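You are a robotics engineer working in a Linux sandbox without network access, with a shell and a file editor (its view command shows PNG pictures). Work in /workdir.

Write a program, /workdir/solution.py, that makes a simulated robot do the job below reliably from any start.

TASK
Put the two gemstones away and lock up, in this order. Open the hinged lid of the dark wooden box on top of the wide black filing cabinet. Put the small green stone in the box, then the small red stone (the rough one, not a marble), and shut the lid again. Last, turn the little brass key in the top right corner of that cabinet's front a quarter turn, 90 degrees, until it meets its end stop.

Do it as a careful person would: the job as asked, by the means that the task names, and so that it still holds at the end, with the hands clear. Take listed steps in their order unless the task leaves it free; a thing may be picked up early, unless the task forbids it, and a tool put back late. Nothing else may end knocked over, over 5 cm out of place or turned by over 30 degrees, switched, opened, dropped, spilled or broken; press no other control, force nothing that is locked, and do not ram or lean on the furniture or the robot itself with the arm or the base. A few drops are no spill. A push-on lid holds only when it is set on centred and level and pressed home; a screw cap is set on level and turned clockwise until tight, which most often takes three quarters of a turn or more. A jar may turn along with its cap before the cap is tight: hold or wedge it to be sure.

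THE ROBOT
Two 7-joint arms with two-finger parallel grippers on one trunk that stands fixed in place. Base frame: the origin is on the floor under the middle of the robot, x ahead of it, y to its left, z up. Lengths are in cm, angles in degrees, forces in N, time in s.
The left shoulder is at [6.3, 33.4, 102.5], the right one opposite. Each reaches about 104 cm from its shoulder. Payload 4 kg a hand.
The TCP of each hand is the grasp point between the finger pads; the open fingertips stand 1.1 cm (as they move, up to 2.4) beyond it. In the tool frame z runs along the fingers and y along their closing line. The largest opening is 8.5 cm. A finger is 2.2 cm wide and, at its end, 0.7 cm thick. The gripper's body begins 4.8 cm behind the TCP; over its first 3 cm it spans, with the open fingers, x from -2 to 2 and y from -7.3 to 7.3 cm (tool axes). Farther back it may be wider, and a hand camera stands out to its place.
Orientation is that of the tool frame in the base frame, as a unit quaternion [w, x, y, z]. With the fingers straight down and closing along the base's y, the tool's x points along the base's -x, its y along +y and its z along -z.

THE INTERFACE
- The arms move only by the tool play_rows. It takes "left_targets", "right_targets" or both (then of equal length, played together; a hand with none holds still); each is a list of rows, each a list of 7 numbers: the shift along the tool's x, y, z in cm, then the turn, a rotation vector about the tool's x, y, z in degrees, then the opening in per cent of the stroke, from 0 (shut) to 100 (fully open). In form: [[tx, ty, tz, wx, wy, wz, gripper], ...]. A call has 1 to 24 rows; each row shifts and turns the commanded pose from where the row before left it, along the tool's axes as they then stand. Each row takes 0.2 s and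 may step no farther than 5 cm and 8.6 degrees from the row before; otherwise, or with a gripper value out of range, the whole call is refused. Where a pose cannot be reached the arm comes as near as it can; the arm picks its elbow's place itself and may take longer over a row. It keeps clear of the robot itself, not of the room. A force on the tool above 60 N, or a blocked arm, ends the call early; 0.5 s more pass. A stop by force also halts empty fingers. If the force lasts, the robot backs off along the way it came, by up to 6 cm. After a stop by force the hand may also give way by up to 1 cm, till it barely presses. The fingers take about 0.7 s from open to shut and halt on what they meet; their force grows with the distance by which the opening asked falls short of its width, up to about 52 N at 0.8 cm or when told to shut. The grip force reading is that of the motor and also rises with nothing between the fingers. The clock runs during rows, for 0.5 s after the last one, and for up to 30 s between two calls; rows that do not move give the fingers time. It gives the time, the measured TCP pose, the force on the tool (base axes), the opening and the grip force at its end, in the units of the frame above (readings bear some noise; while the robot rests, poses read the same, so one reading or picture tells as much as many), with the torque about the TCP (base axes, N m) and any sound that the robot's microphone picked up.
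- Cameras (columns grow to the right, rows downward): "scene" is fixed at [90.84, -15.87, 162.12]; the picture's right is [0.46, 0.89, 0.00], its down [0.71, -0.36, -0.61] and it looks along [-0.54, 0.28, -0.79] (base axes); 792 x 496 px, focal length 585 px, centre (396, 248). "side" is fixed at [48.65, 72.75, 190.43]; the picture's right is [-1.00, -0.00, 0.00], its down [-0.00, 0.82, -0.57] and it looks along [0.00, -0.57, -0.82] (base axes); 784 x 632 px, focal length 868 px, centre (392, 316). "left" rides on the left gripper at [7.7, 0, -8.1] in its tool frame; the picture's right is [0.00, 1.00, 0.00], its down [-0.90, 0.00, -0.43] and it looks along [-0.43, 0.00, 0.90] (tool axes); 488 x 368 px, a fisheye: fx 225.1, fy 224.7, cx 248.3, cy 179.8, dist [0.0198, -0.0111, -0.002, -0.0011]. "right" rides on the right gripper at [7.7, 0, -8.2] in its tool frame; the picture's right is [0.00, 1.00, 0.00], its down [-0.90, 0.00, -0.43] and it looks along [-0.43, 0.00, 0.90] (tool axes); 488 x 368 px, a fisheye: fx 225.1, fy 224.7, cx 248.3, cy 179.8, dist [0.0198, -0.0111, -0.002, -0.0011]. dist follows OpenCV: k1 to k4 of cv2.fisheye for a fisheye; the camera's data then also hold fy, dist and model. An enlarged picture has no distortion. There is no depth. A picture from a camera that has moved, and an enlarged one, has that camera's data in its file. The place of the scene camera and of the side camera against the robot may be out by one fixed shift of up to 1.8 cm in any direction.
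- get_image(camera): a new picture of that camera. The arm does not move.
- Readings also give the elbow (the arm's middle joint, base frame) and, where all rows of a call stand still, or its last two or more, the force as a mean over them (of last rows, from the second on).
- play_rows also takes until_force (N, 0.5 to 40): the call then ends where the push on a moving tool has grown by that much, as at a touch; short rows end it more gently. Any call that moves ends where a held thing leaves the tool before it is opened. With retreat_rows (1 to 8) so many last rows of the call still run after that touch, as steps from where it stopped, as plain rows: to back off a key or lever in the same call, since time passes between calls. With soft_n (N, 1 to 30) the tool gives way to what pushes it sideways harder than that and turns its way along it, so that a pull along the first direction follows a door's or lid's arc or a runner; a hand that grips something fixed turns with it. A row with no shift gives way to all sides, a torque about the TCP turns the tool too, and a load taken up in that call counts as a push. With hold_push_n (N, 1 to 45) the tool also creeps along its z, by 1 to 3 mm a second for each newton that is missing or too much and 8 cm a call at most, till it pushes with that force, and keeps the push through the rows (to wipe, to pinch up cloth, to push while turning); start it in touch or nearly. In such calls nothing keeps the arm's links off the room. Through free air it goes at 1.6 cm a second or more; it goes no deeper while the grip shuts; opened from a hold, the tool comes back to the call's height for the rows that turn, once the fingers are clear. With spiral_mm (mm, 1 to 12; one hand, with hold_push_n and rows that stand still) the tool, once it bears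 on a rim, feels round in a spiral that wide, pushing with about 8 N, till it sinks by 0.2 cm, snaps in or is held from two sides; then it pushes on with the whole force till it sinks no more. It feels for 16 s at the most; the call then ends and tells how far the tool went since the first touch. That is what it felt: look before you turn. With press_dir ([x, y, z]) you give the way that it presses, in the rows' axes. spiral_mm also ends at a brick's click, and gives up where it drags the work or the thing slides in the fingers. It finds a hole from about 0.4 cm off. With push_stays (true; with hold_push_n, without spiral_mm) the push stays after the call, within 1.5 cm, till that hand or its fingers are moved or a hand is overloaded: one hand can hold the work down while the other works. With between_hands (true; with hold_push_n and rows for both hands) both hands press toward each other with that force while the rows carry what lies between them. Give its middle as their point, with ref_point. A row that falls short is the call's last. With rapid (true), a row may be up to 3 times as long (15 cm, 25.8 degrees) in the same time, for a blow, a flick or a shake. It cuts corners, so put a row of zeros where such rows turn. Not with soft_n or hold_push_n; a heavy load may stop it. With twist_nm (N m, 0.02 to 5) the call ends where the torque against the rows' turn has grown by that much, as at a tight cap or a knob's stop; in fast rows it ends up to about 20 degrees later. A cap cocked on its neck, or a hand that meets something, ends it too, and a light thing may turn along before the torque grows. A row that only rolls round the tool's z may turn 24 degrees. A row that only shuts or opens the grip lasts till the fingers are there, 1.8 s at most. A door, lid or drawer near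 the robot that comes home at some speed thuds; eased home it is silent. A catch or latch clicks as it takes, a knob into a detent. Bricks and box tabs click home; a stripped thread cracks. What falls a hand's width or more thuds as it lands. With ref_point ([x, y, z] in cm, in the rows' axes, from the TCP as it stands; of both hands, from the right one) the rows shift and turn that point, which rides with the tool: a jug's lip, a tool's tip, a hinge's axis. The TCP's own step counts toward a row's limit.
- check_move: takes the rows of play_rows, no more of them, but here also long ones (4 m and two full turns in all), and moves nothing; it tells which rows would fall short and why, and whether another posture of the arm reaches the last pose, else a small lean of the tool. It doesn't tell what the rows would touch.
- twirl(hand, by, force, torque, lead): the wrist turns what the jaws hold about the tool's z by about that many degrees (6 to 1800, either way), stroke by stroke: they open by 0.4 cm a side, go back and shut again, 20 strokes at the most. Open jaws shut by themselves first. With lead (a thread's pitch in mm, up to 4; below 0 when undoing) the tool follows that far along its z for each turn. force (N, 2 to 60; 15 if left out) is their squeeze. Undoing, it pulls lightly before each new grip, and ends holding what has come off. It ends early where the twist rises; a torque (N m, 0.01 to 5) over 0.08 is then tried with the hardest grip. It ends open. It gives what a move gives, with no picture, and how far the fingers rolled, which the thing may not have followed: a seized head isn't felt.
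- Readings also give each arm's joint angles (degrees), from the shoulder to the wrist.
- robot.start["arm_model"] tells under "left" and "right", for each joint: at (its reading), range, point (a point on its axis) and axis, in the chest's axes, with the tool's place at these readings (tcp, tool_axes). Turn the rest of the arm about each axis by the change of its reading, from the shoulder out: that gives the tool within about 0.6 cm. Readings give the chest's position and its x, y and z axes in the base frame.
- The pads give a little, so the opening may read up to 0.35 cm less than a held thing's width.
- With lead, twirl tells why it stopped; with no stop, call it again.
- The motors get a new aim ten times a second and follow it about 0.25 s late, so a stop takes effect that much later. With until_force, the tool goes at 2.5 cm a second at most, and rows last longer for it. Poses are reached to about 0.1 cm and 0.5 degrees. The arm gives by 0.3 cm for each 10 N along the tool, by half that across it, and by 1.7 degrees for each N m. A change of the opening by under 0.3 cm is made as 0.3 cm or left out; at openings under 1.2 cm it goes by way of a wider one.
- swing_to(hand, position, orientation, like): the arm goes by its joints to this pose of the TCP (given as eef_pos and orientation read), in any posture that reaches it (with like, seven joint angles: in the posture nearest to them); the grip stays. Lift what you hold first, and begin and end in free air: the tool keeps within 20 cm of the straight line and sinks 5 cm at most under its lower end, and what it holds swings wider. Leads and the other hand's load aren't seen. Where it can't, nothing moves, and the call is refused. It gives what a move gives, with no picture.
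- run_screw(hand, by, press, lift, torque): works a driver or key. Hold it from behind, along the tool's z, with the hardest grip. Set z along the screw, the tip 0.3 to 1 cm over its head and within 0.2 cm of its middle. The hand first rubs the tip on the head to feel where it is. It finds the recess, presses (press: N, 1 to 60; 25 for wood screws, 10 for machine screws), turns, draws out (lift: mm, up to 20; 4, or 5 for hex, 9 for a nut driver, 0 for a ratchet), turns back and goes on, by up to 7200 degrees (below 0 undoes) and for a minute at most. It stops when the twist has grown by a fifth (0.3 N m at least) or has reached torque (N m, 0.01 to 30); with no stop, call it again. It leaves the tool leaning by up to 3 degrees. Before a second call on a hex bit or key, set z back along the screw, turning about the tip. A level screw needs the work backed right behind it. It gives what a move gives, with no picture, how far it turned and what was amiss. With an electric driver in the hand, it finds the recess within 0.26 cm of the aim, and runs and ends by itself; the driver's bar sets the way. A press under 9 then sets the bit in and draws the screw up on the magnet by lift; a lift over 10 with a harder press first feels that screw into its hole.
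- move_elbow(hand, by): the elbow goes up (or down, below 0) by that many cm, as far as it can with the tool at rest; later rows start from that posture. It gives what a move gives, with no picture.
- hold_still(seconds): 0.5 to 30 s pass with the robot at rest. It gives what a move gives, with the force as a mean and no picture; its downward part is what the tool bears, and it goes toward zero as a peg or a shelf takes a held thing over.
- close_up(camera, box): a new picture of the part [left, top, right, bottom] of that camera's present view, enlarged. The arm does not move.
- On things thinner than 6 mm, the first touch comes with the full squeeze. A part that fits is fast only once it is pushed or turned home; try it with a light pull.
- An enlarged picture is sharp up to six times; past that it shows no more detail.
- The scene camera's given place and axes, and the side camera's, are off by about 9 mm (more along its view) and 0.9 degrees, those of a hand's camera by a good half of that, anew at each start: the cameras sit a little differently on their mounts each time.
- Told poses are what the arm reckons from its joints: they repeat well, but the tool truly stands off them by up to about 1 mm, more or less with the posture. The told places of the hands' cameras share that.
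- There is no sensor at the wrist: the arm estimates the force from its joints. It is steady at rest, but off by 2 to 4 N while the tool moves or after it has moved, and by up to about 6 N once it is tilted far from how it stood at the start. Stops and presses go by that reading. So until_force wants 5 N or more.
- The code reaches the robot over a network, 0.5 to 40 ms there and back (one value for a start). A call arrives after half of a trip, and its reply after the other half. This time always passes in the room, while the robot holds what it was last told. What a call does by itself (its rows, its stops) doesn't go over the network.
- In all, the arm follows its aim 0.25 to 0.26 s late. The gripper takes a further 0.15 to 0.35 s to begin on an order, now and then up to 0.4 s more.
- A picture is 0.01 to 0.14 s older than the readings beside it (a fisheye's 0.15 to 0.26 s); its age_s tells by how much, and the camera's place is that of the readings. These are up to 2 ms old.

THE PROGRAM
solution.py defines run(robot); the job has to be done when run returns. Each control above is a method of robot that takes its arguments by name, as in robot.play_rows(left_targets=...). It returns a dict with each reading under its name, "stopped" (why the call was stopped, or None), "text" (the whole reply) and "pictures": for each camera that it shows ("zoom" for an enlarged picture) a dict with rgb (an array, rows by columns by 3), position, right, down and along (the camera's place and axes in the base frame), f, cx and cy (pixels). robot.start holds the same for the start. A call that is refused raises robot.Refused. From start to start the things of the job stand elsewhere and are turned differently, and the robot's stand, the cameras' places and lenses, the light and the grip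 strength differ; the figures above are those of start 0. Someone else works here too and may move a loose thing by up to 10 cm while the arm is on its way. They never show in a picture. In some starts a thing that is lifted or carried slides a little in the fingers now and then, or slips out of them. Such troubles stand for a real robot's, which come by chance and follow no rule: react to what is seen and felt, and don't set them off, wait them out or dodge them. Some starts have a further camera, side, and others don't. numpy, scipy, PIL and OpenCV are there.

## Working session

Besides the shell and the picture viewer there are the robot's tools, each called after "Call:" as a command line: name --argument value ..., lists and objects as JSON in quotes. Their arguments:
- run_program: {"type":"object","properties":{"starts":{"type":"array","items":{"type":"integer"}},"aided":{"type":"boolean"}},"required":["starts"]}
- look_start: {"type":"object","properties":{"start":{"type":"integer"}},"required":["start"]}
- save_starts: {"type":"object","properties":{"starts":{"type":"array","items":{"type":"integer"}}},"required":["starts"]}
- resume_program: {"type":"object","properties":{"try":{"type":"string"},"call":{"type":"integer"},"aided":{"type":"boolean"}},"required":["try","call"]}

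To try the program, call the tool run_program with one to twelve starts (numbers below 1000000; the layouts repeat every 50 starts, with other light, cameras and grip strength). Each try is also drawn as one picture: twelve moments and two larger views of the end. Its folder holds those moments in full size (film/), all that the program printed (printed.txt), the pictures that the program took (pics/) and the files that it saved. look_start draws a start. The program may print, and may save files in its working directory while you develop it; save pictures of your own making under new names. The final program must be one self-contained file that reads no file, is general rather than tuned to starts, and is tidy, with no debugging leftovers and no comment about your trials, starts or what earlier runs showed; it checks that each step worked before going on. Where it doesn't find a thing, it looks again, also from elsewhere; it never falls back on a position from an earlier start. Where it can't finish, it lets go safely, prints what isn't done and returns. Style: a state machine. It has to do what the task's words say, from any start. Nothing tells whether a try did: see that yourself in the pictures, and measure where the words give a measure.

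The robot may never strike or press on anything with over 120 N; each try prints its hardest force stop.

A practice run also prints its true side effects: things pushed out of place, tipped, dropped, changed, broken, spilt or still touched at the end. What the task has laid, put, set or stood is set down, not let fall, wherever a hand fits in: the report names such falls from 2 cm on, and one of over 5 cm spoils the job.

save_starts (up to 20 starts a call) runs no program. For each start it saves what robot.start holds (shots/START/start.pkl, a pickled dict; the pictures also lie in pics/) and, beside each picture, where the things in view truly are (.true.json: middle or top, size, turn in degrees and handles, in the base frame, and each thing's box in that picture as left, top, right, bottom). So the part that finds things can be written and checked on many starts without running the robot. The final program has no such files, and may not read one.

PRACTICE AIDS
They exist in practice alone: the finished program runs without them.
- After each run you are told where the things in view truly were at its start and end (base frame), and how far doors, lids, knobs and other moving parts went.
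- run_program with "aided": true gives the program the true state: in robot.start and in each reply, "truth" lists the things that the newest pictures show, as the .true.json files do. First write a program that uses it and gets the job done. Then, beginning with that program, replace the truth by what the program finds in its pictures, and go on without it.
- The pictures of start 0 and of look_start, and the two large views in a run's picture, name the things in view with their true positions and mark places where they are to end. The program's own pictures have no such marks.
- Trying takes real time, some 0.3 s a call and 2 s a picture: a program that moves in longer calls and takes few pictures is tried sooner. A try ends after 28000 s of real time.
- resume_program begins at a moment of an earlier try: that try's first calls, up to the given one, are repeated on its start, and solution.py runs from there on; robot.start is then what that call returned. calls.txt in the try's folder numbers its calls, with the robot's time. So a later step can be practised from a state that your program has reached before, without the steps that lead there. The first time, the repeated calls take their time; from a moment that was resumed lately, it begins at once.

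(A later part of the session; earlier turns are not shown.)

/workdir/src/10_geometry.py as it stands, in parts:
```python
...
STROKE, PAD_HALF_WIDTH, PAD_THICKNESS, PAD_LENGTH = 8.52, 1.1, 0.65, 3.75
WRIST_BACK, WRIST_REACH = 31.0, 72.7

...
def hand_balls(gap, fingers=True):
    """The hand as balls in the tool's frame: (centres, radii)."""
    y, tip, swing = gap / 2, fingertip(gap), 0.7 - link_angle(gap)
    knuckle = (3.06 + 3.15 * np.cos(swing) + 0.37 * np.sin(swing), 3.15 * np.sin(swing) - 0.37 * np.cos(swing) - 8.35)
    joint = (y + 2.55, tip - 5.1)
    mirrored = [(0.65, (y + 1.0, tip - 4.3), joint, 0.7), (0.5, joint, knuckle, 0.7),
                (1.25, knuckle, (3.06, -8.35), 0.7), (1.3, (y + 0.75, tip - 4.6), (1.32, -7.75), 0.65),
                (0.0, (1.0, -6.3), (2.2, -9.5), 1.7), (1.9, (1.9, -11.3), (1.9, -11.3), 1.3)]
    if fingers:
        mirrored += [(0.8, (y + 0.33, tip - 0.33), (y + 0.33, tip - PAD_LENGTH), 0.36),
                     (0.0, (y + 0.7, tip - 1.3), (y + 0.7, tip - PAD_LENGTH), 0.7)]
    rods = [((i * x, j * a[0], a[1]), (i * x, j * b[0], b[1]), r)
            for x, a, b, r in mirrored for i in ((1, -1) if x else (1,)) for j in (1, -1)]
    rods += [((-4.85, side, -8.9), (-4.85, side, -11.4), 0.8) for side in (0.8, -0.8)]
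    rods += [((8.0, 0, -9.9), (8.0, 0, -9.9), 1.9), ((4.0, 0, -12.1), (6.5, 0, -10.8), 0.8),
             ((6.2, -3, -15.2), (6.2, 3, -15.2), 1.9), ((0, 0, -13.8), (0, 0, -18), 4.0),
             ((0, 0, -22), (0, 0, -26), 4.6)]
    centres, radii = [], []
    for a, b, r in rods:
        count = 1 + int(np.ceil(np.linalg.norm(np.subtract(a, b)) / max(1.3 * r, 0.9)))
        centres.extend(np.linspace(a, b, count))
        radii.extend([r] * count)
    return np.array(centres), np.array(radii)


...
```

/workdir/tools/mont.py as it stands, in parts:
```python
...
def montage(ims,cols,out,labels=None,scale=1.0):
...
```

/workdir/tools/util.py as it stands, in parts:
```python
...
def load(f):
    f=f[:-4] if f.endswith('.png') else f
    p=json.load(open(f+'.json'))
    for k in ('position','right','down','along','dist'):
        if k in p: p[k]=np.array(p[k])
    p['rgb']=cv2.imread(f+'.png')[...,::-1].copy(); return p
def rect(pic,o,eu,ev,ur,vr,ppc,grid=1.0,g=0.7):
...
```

```bash
cd /workdir; cat tools/base.py; cat tools/util.py; cat tools/mont.py; cat tools/e6.py; cat tools/summ.py
```

```text
import time, pickle
import numpy as np, cv2
from scipy.spatial.transform import Rotation as Rot

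def q2R(q): return Rot.from_quat([q[1],q[2],q[3],q[0]]).as_matrix()
def R2q(R):
    x,y,z,w=Rot.from_matrix(R).as_quat(); return [float(w),float(x),float(y),float(z)]
def rv(v): return Rot.from_rotvec(np.asarray(v,float),degrees=True).as_matrix()
def unit(v): v=np.asarray(v,float); return v/np.linalg.norm(v)
DOWN=np.diag([-1.,1,-1])
def frame(z,x):
    z=unit(z); x=unit(np.asarray(x,float)-np.dot(x,z)*z); return np.column_stack([x,np.cross(z,x),z])
class B:
    def __init__(s,robot):
        s.r=robot; s.last=robot.start; s.grip={'left':100,'right':100}; s.log=[]; s.verbose=False
        s.truth={t['name']:t for t in robot.start.get('truth',[])} if isinstance(robot.start.get('truth',[]),list) else robot.start['truth']
    def up(s,r):
        if 'left_eef_pos' in r or 'right_eef_pos' in r: s.last={**s.last,**r}
        for t in r.get('truth',[]) or []: s.truth[t['name']]=t
        return r
    def pose(s,h): return np.array(s.last[h+'_eef_pos']),q2R(s.last[h+'_orientation'])
    def rows(s,h,wps,step=4.,turn=7.,grip=None):
        p,R=s.pose(h); rows=[]
        g=s.grip[h] if grip is None else grip
        s.grip[h]=g
        for P,Q in wps:
            P=np.asarray(P,float); w=Rot.from_matrix(R.T@Q).as_rotvec(degrees=True)
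            n=max(1,int(np.ceil(max(np.linalg.norm(P-p)/step,np.linalg.norm(w)/turn))))
            d=(P-p)/n
            for i in range(n):
                rows.append([*(R.T@d),*(w/n),g]); R=R@rv(w/n)
            p=P
        return [[float(x) for x in r] for r in rows]
    def go(s,h,wps,step=4.,turn=7.,grip=None,**k):
        rows=s.rows(h,wps,step,turn,grip)
        for i in range(0,len(rows),24):
            r=s.up(s.r.play_rows(**{h+'_targets':rows[i:i+24]},**k))
            if r['stopped']: print('STOP',r['stopped']); break
        p,R=s.pose(h)
        if s.verbose: print(h,'t',r['time_s'],'err',np.round(p-wps[-1][0],2),np.round(Rot.from_matrix(R.T@wps[-1][1]).as_rotvec(degrees=True),1),'F',r[h+'_contact_force'],'T',r[h+'_wrist_torque'],'gap',r[h+'_finger_gap'],'q',r[h+'_joint angles'],r.get('sound'))
        return r
    def setgrip(s,h,g):
        s.grip[h]=g
        r=s.up(s.r.play_rows(**{h+'_targets':[[0,0,0,0,0,0,g]]})); print('grip',g,r[h+'_finger_gap'],r[h+'_gripper_force'],r['stopped']); return r
    def img(s,c): return s.up(s.r.get_image(camera=c))['pictures'][c]
    def zoom(s,c,P,half,pic=None):
        pic=pic or s.img(c); u,v=project(pic,np.asarray(P,float)); H,W=pic['rgb'].shape[:2]
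        box=[int(max(0,u-half)),int(max(0,v-half*.75)),int(min(W,u+half)),int(min(H,v+half*.75))]
        try: r=s.up(s.r.close_up(camera=c,box=box))
        except Exception as e: print('zoom refused',e); return None
        return r['pictures']['zoom']
def project(pic,P):
    d=np.asarray(P,float)-pic['position']; x=d@pic['right']; y=d@pic['down']; z=d@pic['along']
    if pic.get('model')=='fisheye':
        r=np.hypot(x,y)+1e-9; th=np.arctan2(r,z); k=pic['dist']; t2=th*th
        s=th*(1+t2*(k[0]+t2*(k[1]+t2*(k[2]+t2*k[3]))))/r
        return np.stack([pic['cx']+pic['f']*x*s,pic['cy']+pic['fy']*y*s],-1)
    return np.stack([pic['cx']+pic['f']*x/z,pic['cy']+pic.get('fy',pic['f'])*y/z],-1)
import json,cv2,numpy as np,sys
sys.path.insert(0,'/workdir/tools')
from base import *
from mont import montage,gam
def load(f):
    f=f[:-4] if f.endswith('.png') else f
    p=json.load(open(f+'.json'))
    for k in ('position','right','down','along','dist'):
        if k in p: p[k]=np.array(p[k])
    p['rgb']=cv2.imread(f+'.png')[...,::-1].copy(); return p
def rect(pic,o,eu,ev,ur,vr,ppc,grid=1.0,g=0.7):
    u=np.arange(ur[0],ur[1],1/ppc);v=np.arange(vr[0],vr[1],1/ppc)
    P=np.asarray(o,float)+u[None,:,None]*np.asarray(eu,float)+v[:,None,None]*np.asarray(ev,float)
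    uv=project(pic,P).astype(np.float32)
    im=gam(cv2.remap(pic['rgb'],uv[...,0],uv[...,1],cv2.INTER_LINEAR),g)[...,::-1].copy()
    if grid:
        ov=im.copy()
        for a in np.arange(np.ceil(ur[0]/grid)*grid,ur[1],grid):
            x=int(round((a-ur[0])*ppc)); cv2.line(ov,(x,0),(x,im.shape[0]),(255,255,0),1); cv2.putText(im,f'{a:g}',(x+1,im.shape[0]-4),0,.35,(0,255,0),1);cv2.putText(ov,f'{a:g}',(x+1,im.shape[0]-4),0,.35,(0,255,0),1)
        for a in np.arange(np.ceil(vr[0]/grid)*grid,vr[1],grid):
            y=int(round((a-vr[0])*ppc)); cv2.line(ov,(0,y),(im.shape[1],y),(255,255,0),1); cv2.putText(im,f'{a:g}',(1,y-2),0,.35,(0,255,0),1);cv2.putText(ov,f'{a:g}',(1,y-2),0,.35,(0,255,0),1)
        im=cv2.addWeighted(im,.75,ov,.25,0)
    return im
import glob,pickle
def truth(i):
    T={}
    for f in glob.glob(f'/workdir/shots/{i%50}/pics/*.true.json'):
        for t in json.load(open(f))['things']: T[t['name']]=t
    return T
import sys,cv2,numpy as np
def montage(ims,cols,out,labels=None,scale=1.0):
    ims=[cv2.resize(i,None,fx=scale,fy=scale,interpolation=cv2.INTER_AREA if scale<1 else cv2.INTER_CUBIC) for i in ims]
    h=max(i.shape[0] for i in ims);w=max(i.shape[1] for i in ims)
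    rows=(len(ims)+cols-1)//cols
    M=np.zeros((rows*h,cols*w,3),np.uint8)
    for k,i in enumerate(ims):
        r,c=divmod(k,cols);M[r*h:r*h+i.shape[0],c*w:c*w+i.shape[1]]=i
        if labels: cv2.putText(M,str(labels[k]),(c*w+4,r*h+16),0,0.55,(0,255,255),2)
    cv2.imwrite(out,M)
def gam(i,g=0.6): return (255*(i/255.)**g).astype(np.uint8)
if __name__=='__main__':
    out=sys.argv[1];cols=int(sys.argv[2]);sc=float(sys.argv[3]);g=float(sys.argv[4]);fs=sys.argv[5:]
    montage([gam(cv2.imread(f),g) for f in fs],cols,out,[f.replace('/pics','')[-22:-4] for f in fs],sc)
def run(robot):
    b=B(robot); C={h:Chain(robot.start,h) for h in('left','right')}; meta=[]
    def swing(h,p,R,seed=None):
        q0=np.array(b.last[h+'_joint angles']) if seed is None else seed
        q,e=C[h].ik(np.array(p,float),R,q0)
        try: r=b.up(robot.swing_to(hand=h,position=[float(x) for x in p],orientation=R2q(R),like=[float(x) for x in q[0]]))
        except robot.Refused as x: print('refused',x); return
        b.up(robot.hold_still(seconds=.5))
    def keep(tag,h,pic):
        if pic is not None: meta.append(dict(tag=tag,hand=h,pic=pic,pose=b.pose(h),gap=b.last[h+'_finger_gap']))
    for h in('left','right'): keep('start',h,robot.start['pictures'][h])
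    for h,q in(('left',[23.9,-22.,0.5,123.9,19.1,46.1,-32.7]),('right',[21.1,-22.,-1.,123.8,17.6,45.6,-30.9])):
        swing(h,[38,27*(1 if h=='left' else -1),110],tilted(36),np.array(q))
    for g in (0,100):
        b.up(robot.play_rows(left_targets=[[0]*6+[g]]*3,right_targets=[[0]*6+[g]]*3)); b.up(robot.hold_still(seconds=.5))
        for h in('left','right'):
            if g: keep('ready',h,b.img(h))
            keep(f'fz{g}',h,b.up(robot.close_up(camera=h,box=[148,150,348,350]))['pictures']['zoom'])
    for i,(p,R) in enumerate([([44,16,120],tilted(75,15)),([42,36,116],tilted(72,-5))]):
        swing('left',p,R); keep(f'l{i}','left',b.img('left'))
    swing('left',[38,27,110],tilted(36))
    h='right'
    for i,(p,R) in enumerate([([62,-16,112],tilted(34,5)),([76,-6,110],tilted(48,22)),([62,4,112],tilted(45,30))]):
        swing(h,p,R); keep(f's{i}',h,b.img(h))
    if abs(robot.start['pictures']['scene']['position'][0]-90.84)<3 and 'side' in robot.start['pictures']:
        pic=robot.start['pictures']['side']; P=np.array([40,0,100.]); v=unit(P+[0,0,5]-pic['position'])
        z=unit(np.array([0,0,-1.])-v*(-v[2])); side=np.cross(z,v)
        swing('left',[30,50,110],tilted(36,30))
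        for n,R in(('y',frame(z,side*np.sign(side[0]))),('x',frame(z,v))):
            swing(h,P,R); b.setgrip(h,35); p,Q=b.pose(h); keep('hand'+n,h,b.zoom('side',p-Q[:,2]*5,95))
    pickle.dump(meta,open('meta.pkl','wb'))
import pickle,json,glob,os,sys,numpy as np
ids=sorted(int(os.path.basename(d)) for d in glob.glob('shots/*'))
for i in ids:
    s=pickle.load(open(f'shots/{i}/start.pkl','rb'))
    T={}
    for f in glob.glob(f'shots/{i}/pics/*.true.json'):
        for t in json.load(open(f))['things']: T[t['name']]=t
    b=T.get('keepsake box',{});l=T.get('keepsake box lid',{});k=T.get('filing cabinet key',{})
    g=T.get('malachite stone',{});r=T.get('jasper stone',{})
    print(i,'side' in s['pictures'],'box',b.get('centre'),b.get('size'),b.get('yaw'),'h',l.get('handles'),'piv',l.get('pivot'),l.get('shut_open'),'key',k.get('pivot'),k.get('axis'),k.get('shut_open'),'G',g.get('centre'),g.get('size'),g.get('yaw'),'R',r.get('centre'),r.get('size'),r.get('yaw'), [n for n in T if n not in ('keepsake box','keepsake box lid','filing cabinet key','malachite stone','jasper stone')])
```

```bash
cd /workdir; cat > /tmp/a.py <<'E'
import sys; sys.path.insert(0,'tools')
from util import *
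m=pickle.load(open('runs/008_start0/meta.pkl','rb'))
print([(x['tag'],x['hand'],x['pic']['rgb'].shape) for x in m])
ims=[x['pic']['rgb'][...,::-1] for x in m if x['tag'] not in('handx','handy')]
montage(ims,4,'view/m1.png',[x['tag']+x['hand'] for x in m],1.0)
ims=[x['pic']['rgb'][...,::-1] for x in m if x['tag'] in('handx','handy')]
montage(ims,2,'view/m2.png',None,1.0)
E
python3 /tmp/a.py
```

```text
[('start', 'left', (368, 488, 3)), ('start', 'right', (368, 488, 3)), ('fz0', 'left', (488, 488, 3)), ('fz0', 'right', (488, 488, 3)), ('ready', 'left', (368, 488, 3)), ('fz100', 'left', (488, 488, 3)), ('ready', 'right', (368, 488, 3)), ('fz100', 'right', (488, 488, 3)), ('l0', 'left', (368, 488, 3)), ('l1', 'left', (368, 488, 3)), ('s0', 'right', (368, 488, 3)), ('s1', 'right', (368, 488, 3)), ('s2', 'right', (368, 488, 3)), ('handy', 'right', (632, 784, 3)), ('handx', 'right', (632, 784, 3))]
```

View /workdir/view/m1.png

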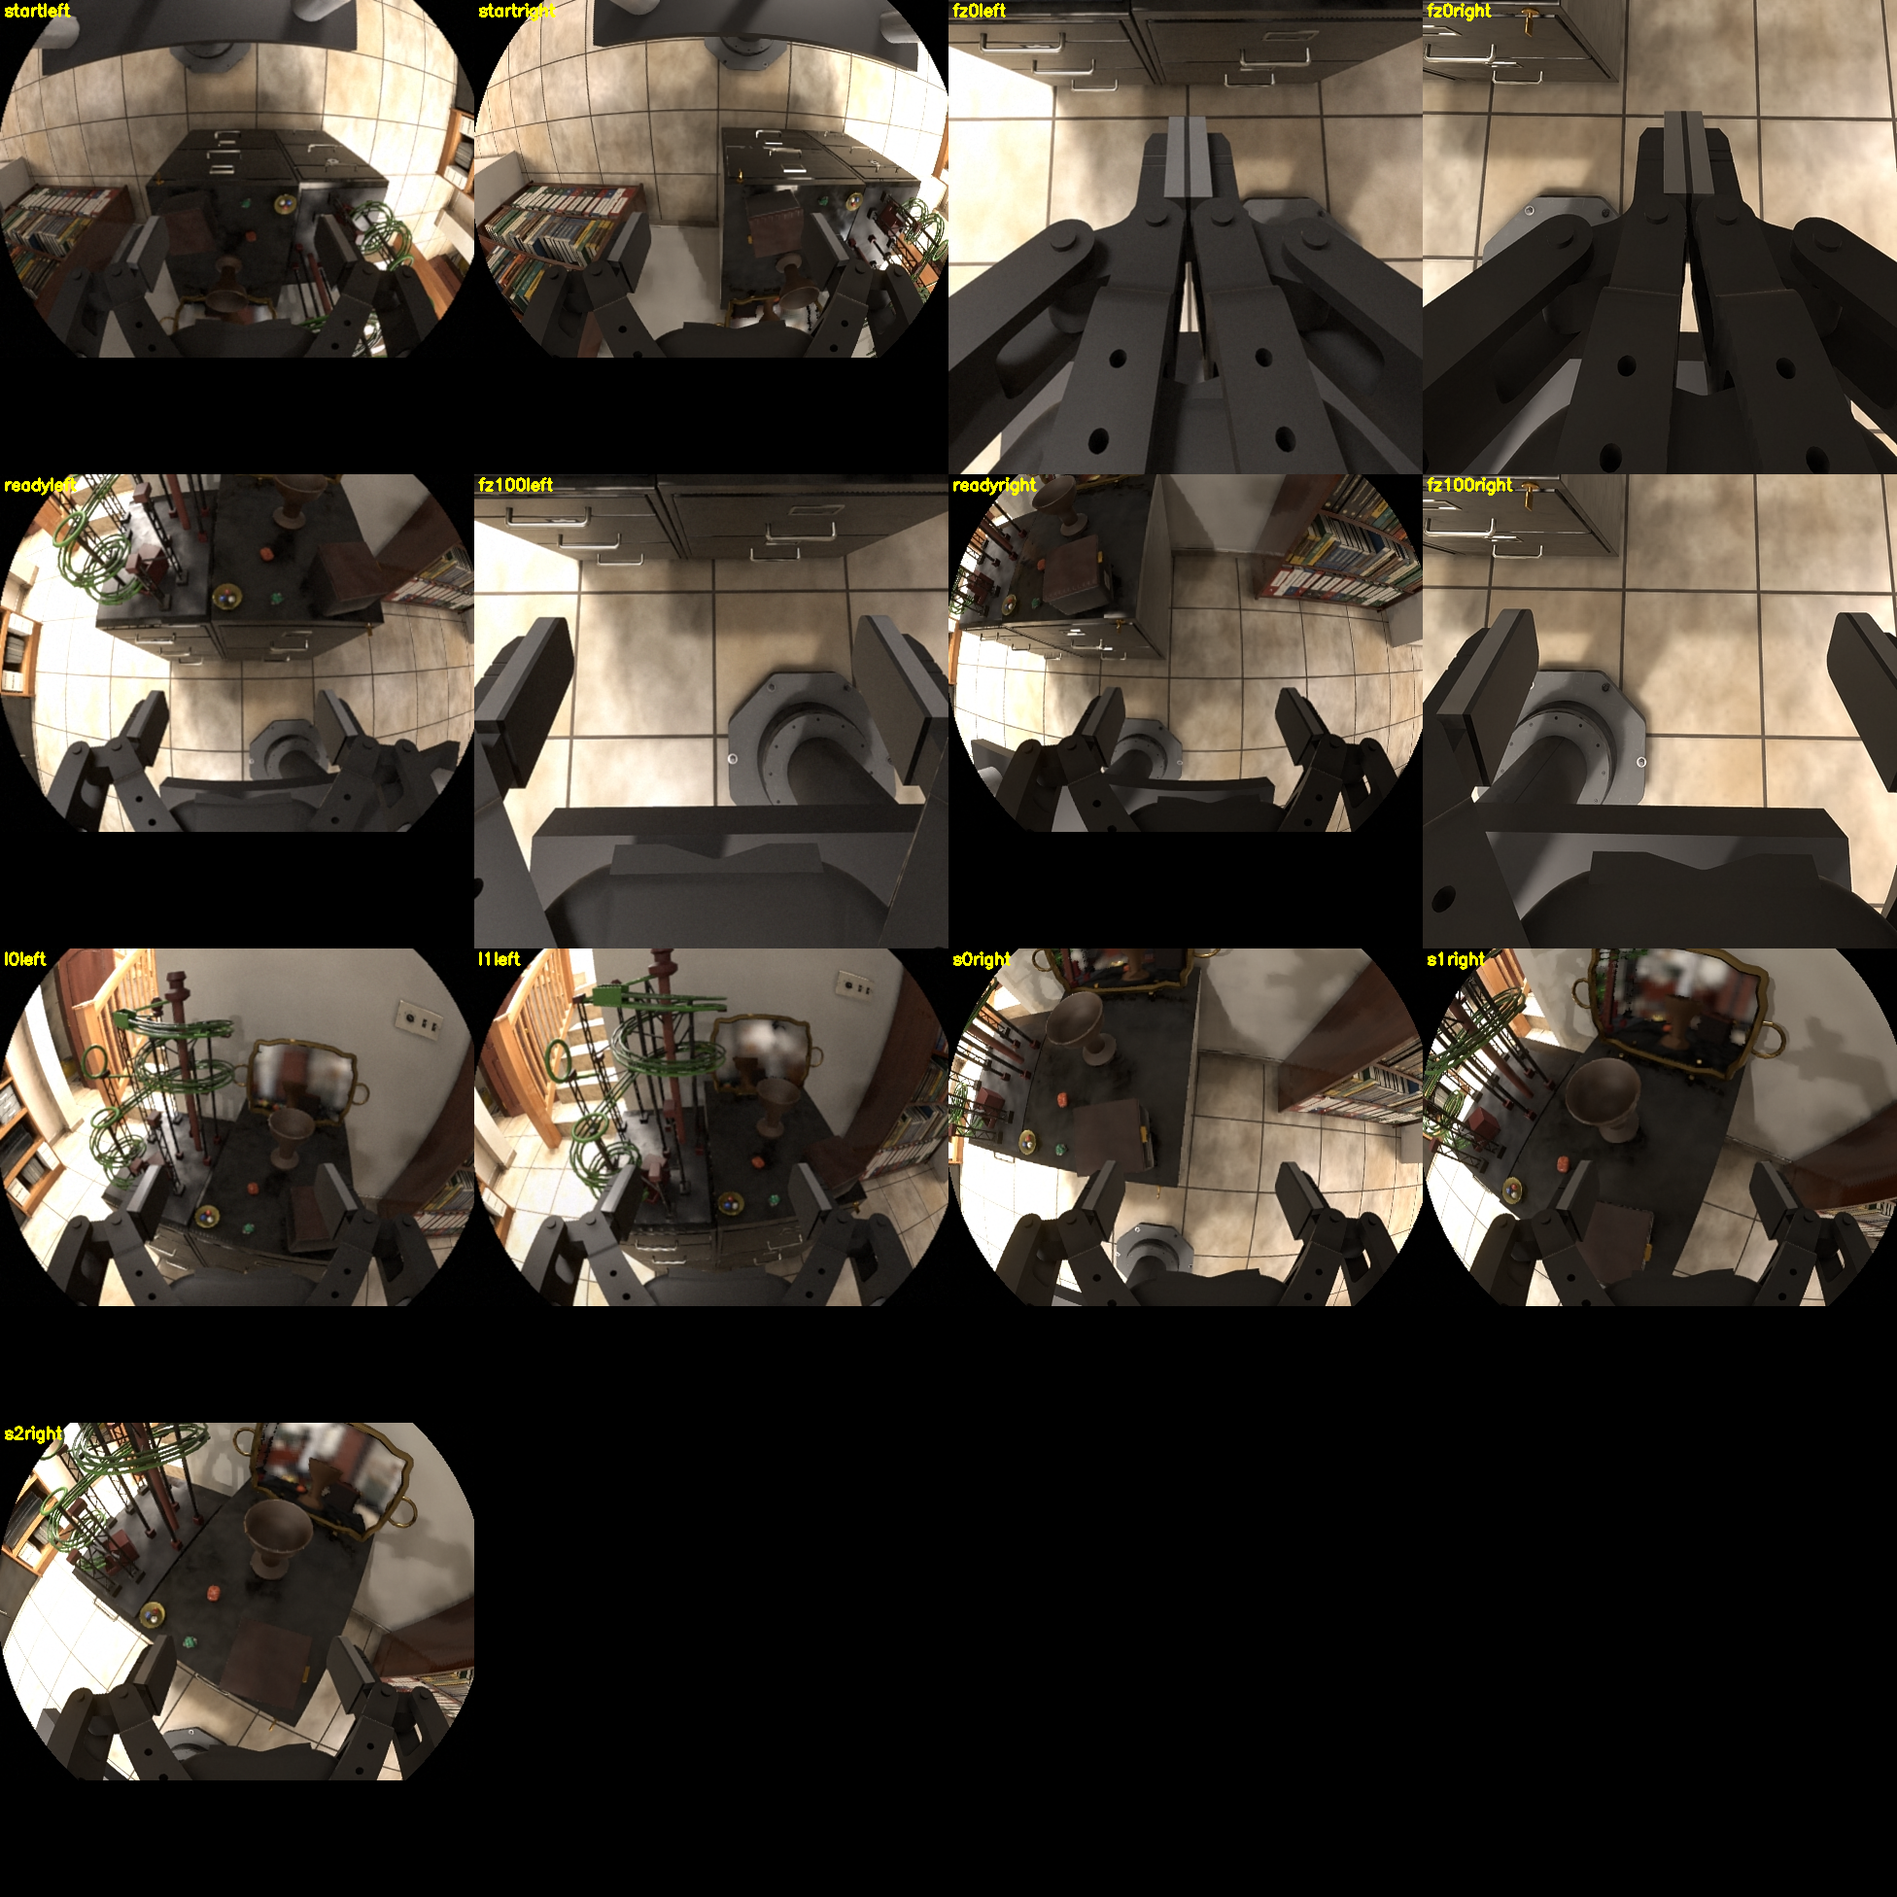

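View /workdir/view/m2.png

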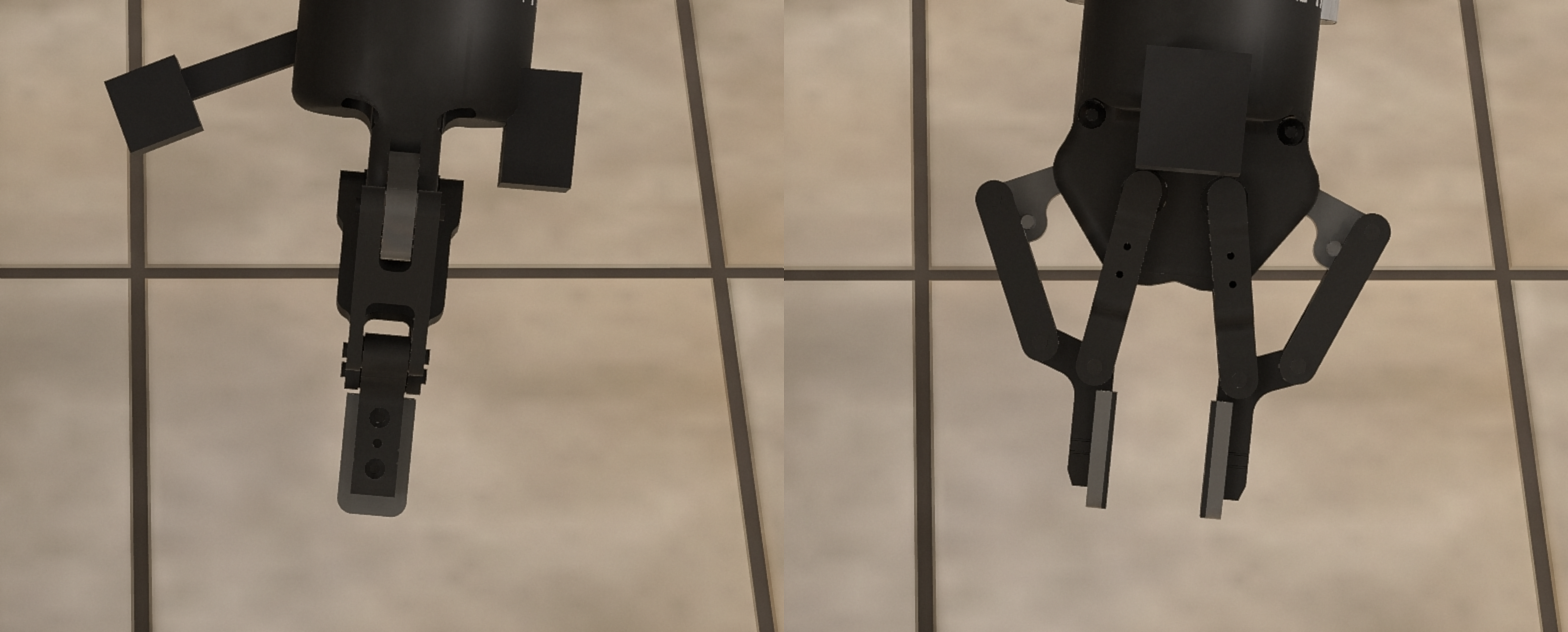

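```bash
cd /workdir; cat > /tmp/a.py <<'E'
import sys; sys.path.insert(0,'tools')
from util import *
G={}; exec(open('src/10_geometry.py').read(),G)
m=pickle.load(open('runs/008_start0/meta.pkl','rb'))
ims=[]
for x in m:
    if x['tag'] not in('handx','handy'): continue
    p,R=x['pose']; pic=x['pic']; print(x['gap'])
    eu=R[:,0] if x['tag']=='handy' else R[:,1]
    # align by pad tip
    im=rect(pic,p,eu,R[:,2],(-10,10),(-14,5),45,1.0,0.55)
    ims.append(im)
montage(ims,2,'view/m2.png',None,1.0)
E
python3 /tmp/a.py
```

```text
2.99
2.99
```

View /workdir/view/m2.png

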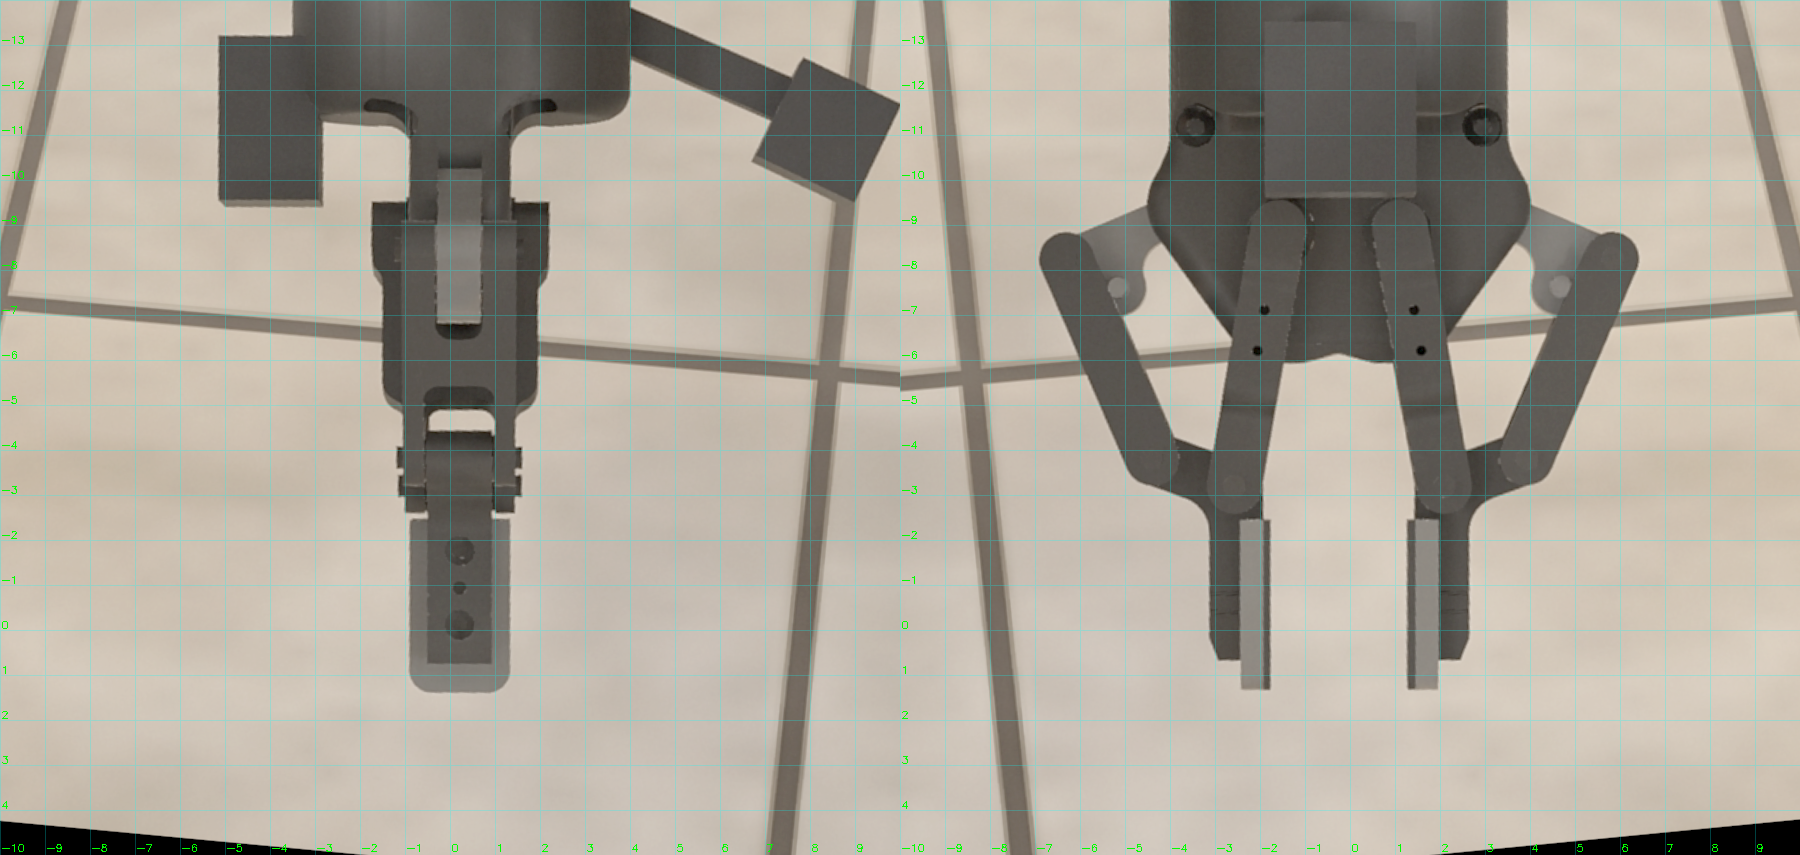

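```bash
cd /workdir; python3 - <<'E'
import re
s=open('src/10_geometry.py').read()
a=s.index("    joint = (y + 2.55"); b=s.index("    if fingers:")
s=s[:a]+'''    outer, inner, root = np.array([(y + 2.8, tip - 5.15), (y + 0.85, tip - 4.55), (1.32, -7.9)])
    fork = 0.62 * inner + 0.38 * root
    mirrored = [(0.15, inner, outer, 0.6), (0.75, outer, knuckle, 0.62), (0.0, knuckle, (3.06, -8.35), 0.8),
                (0.75, inner, fork, 0.62), (1.25, fork, root, 0.65),
                (0.0, (1.2, -6.2), (3.0, -8.7), 1.25), (1.9, (1.9, -11.4), (1.9, -11.4), 1.2)]
'''+s[b:]
s=s.replace("WRIST_BACK, WRIST_REACH = 31.0, 72.7","WRIST_BACK, WRIST_REACH = 31.0, 73.1")
open('src/10_geometry.py','w').write(s)
E
python3 - <<'E'
import json
for t in json.load(open('/workdir/shots/0/pics/000_scene.true.json'))['things']:
    if 'keep' in t['name'] or 'stone' in t['name'] or 'key' in t['name']: print(t)
E
python3 tools/summ.py 2>/dev/null | awk '{print}' | cut -c1-110 | egrep '^(1|3|5|14|17|18|26|27|30|36|38) '; (OMP_NUM_THREADS=1 python3 tools/plantest.py lid 1 3 5 14 17 18 > /tmp/o1 &  OMP_NUM_THREADS=1 python3 tools/plantest.py lid 26 27 30 36 38 >/tmp/o2; wait; cat /tmp/o1 /tmp/o2)
```

```text
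{'name': 'keepsake box lid', 'centre': [65.2, 1.2, 82.8], 'handles': [[66.9, -6.3, 82.5]], 'moves': 'turns', 'axis': [-0.97, -0.22, 0.0], 'pivot': [63.6, 8.0, 82.1], 'now': -0.0, 'shut_open': [0.0, 100.0], 'box': [357, 342, 497, 479]}
{'name': 'malachite stone', 'centre': [61.2, 18.2, 72.9], 'size': [3.5, 2.7, 1.9], 'yaw': -66.0, 'tilt': 0, 'foot_top_z': [72.0, 73.9], 'box': [492, 353, 510, 373]}
{'name': 'keepsake box', 'centre': [65.2, 1.2, 77.0], 'size': [14.0, 14.0, 10.0], 'yaw': 13.0, 'tilt': 0, 'foot_top_z': [72.0, 82.0], 'box': [360, 407, 493, 496]}
{'name': 'jasper stone', 'centre': [74.3, 19.9, 72.9], 'size': [4.0, 3.1, 1.8], 'yaw': 22.0, 'tilt': 0, 'foot_top_z': [72.0, 73.8], 'box': [545, 413, 571, 438]}
{'name': 'filing cabinet key', 'centre': [53.9, -8.5, 70.1], 'handles': [[53.5, -8.5, 70.1]], 'moves': 'turns', 'axis': [1.0, 0.0, 0.0], 'pivot': [55.5, -8.5, 70.1], 'now': -0.0, 'shut_open': [0.0, 90.0], 'box': [334, 395, 343, 412]}
1 True box [80.4, -10.3, 77.0] [14.0, 14.0, 10.0] -161.0 h [[77.9, -3.0, 82.5]] piv [82.7, -16.9, 82.1] [0.0, 
3 True box [90.3, -10.8, 77.0] [14.0, 14.0, 10.0] -124.0 h [[83.9, -6.5, 82.5]] piv [96.1, -14.7, 82.1] [0.0, 
5 True box [90.7, -10.4, 77.0] [14.0, 14.0, 10.0] 172.0 h [[91.8, -2.8, 82.5]] piv [89.7, -17.3, 82.1] [0.0, 1
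14 True box [85.6, -10.0, 77.0] [14.0, 14.0, 10.0] 96.0 h [[93.3, -9.2, 82.5]] piv [78.6, -10.7, 82.1] [0.0, 1
17 True box [77.0, -6.2, 77.0] [14.0, 14.0, 10.0] 94.0 h [[84.7, -5.7, 82.5]] piv [70.0, -6.6, 82.1] [0.0, 100
18 True box [87.3, -10.5, 77.0] [14.0, 14.0, 10.0] -178.0 h [[87.1, -2.8, 82.5]] piv [87.5, -17.5, 82.1] [0.0,
26 True box [81.9, -9.5, 77.0] [14.0, 14.0, 10.0] 91.0 h [[89.6, -9.4, 82.5]] piv [74.9, -9.6, 82.1] [0.0, 100
27 True box [76.3, -5.7, 77.0] [14.0, 14.0, 10.0] 1.0 h [[76.4, -13.4, 82.5]] piv [76.2, 1.3, 82.1] [0.0, 100.
30 True box [81.1, -10.9, 77.0] [14.0, 14.0, 10.0] -88.0 h [[73.4, -11.1, 82.5]] piv [88.1, -10.7, 82.1] [0.0,
36 True box [77.2, 2.2, 77.0] [14.0, 14.0, 10.0] -4.0 h [[76.7, -5.5, 82.5]] piv [77.6, 9.2, 82.1] [0.0, 100.0
38 True box [79.3, -15.6, 77.0] [14.0, 14.0, 10.0] -150.0 h [[75.5, -8.9, 82.5]] piv [82.8, -21.7, 82.1] [0.0,
[ 23.9 -22.    0.5 123.9  19.1  46.1 -32.7] [ 21.1 -22.   -1.  123.8  17.6  45.6 -30.9]
1 c6.6 roll0 lean-34 pitch[12. 40.] to97 piv0.27 bite(0.4, 0.8) q[30. 52. -2. 72. 38. 29. 53.] t2.0
3 c11.0 roll180 lean0 pitch[ 72. 141.] to74 piv0.27 bite(0.8, 0.22) q[  60.   84.   51.   48.   27.   51. -106.] t1.3
5 None t1.6
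14 c8.2 roll0 lean10 pitch[-34.  56.] to97 piv0.53 bite(0.14, 0.22) q[ 16.  69.  18.  28. -29.  50.   6.] t1.3
17 c3.9 roll0 lean0 pitch[-29.  56.] to97 piv0.53 bite(0.22, 0.8) q[ 20.  62. -10.  43.  23.  50. -29.] t1.4
18 c9.5 roll180 lean-27 pitch[-12.  56.] to97 piv0.27 bite(0.14, 0.8) q[  20.   66.    0.   35.   -3.   50. -110.] t2.2
[ 23.9 -22.    0.5 123.9  19.1  46.1 -32.7] [ 21.1 -22.   -1.  123.8  17.6  45.6 -30.9]
26 c5.2 roll0 lean0 pitch[-34.  56.] to97 piv0.53 bite(0.14, 0.8) q[ 17.  64.  -8.  39.  24.  46. -30.] t1.3
27 c6.8 roll0 lean0 pitch[ 56. 148.] to97 piv0.27 bite(0.8, 0.14) q[-11.  80. -10.  24. -45.  89. -74.] t1.3
30 c3.3 roll180 lean0 pitch[ 24. 133.] to97 piv0.4 bite(0.22, 0.22) q[ 17.  44. -10.  79.  26.  37. -39.] t0.7
36 c6.8 roll0 lean0 pitch[ 56. 133.] to82 piv0.27 bite(0.8, 0.4) q[ -6.  72.  -8.  43. -51.  73. -72.] t1.2
38 c10.0 roll180 lean-27 pitch[12. 40.] to74 piv0.27 bite(0.4, 0.8) q[ 26.  46.   4.  79.  10.  27. -89.] t1.8
```

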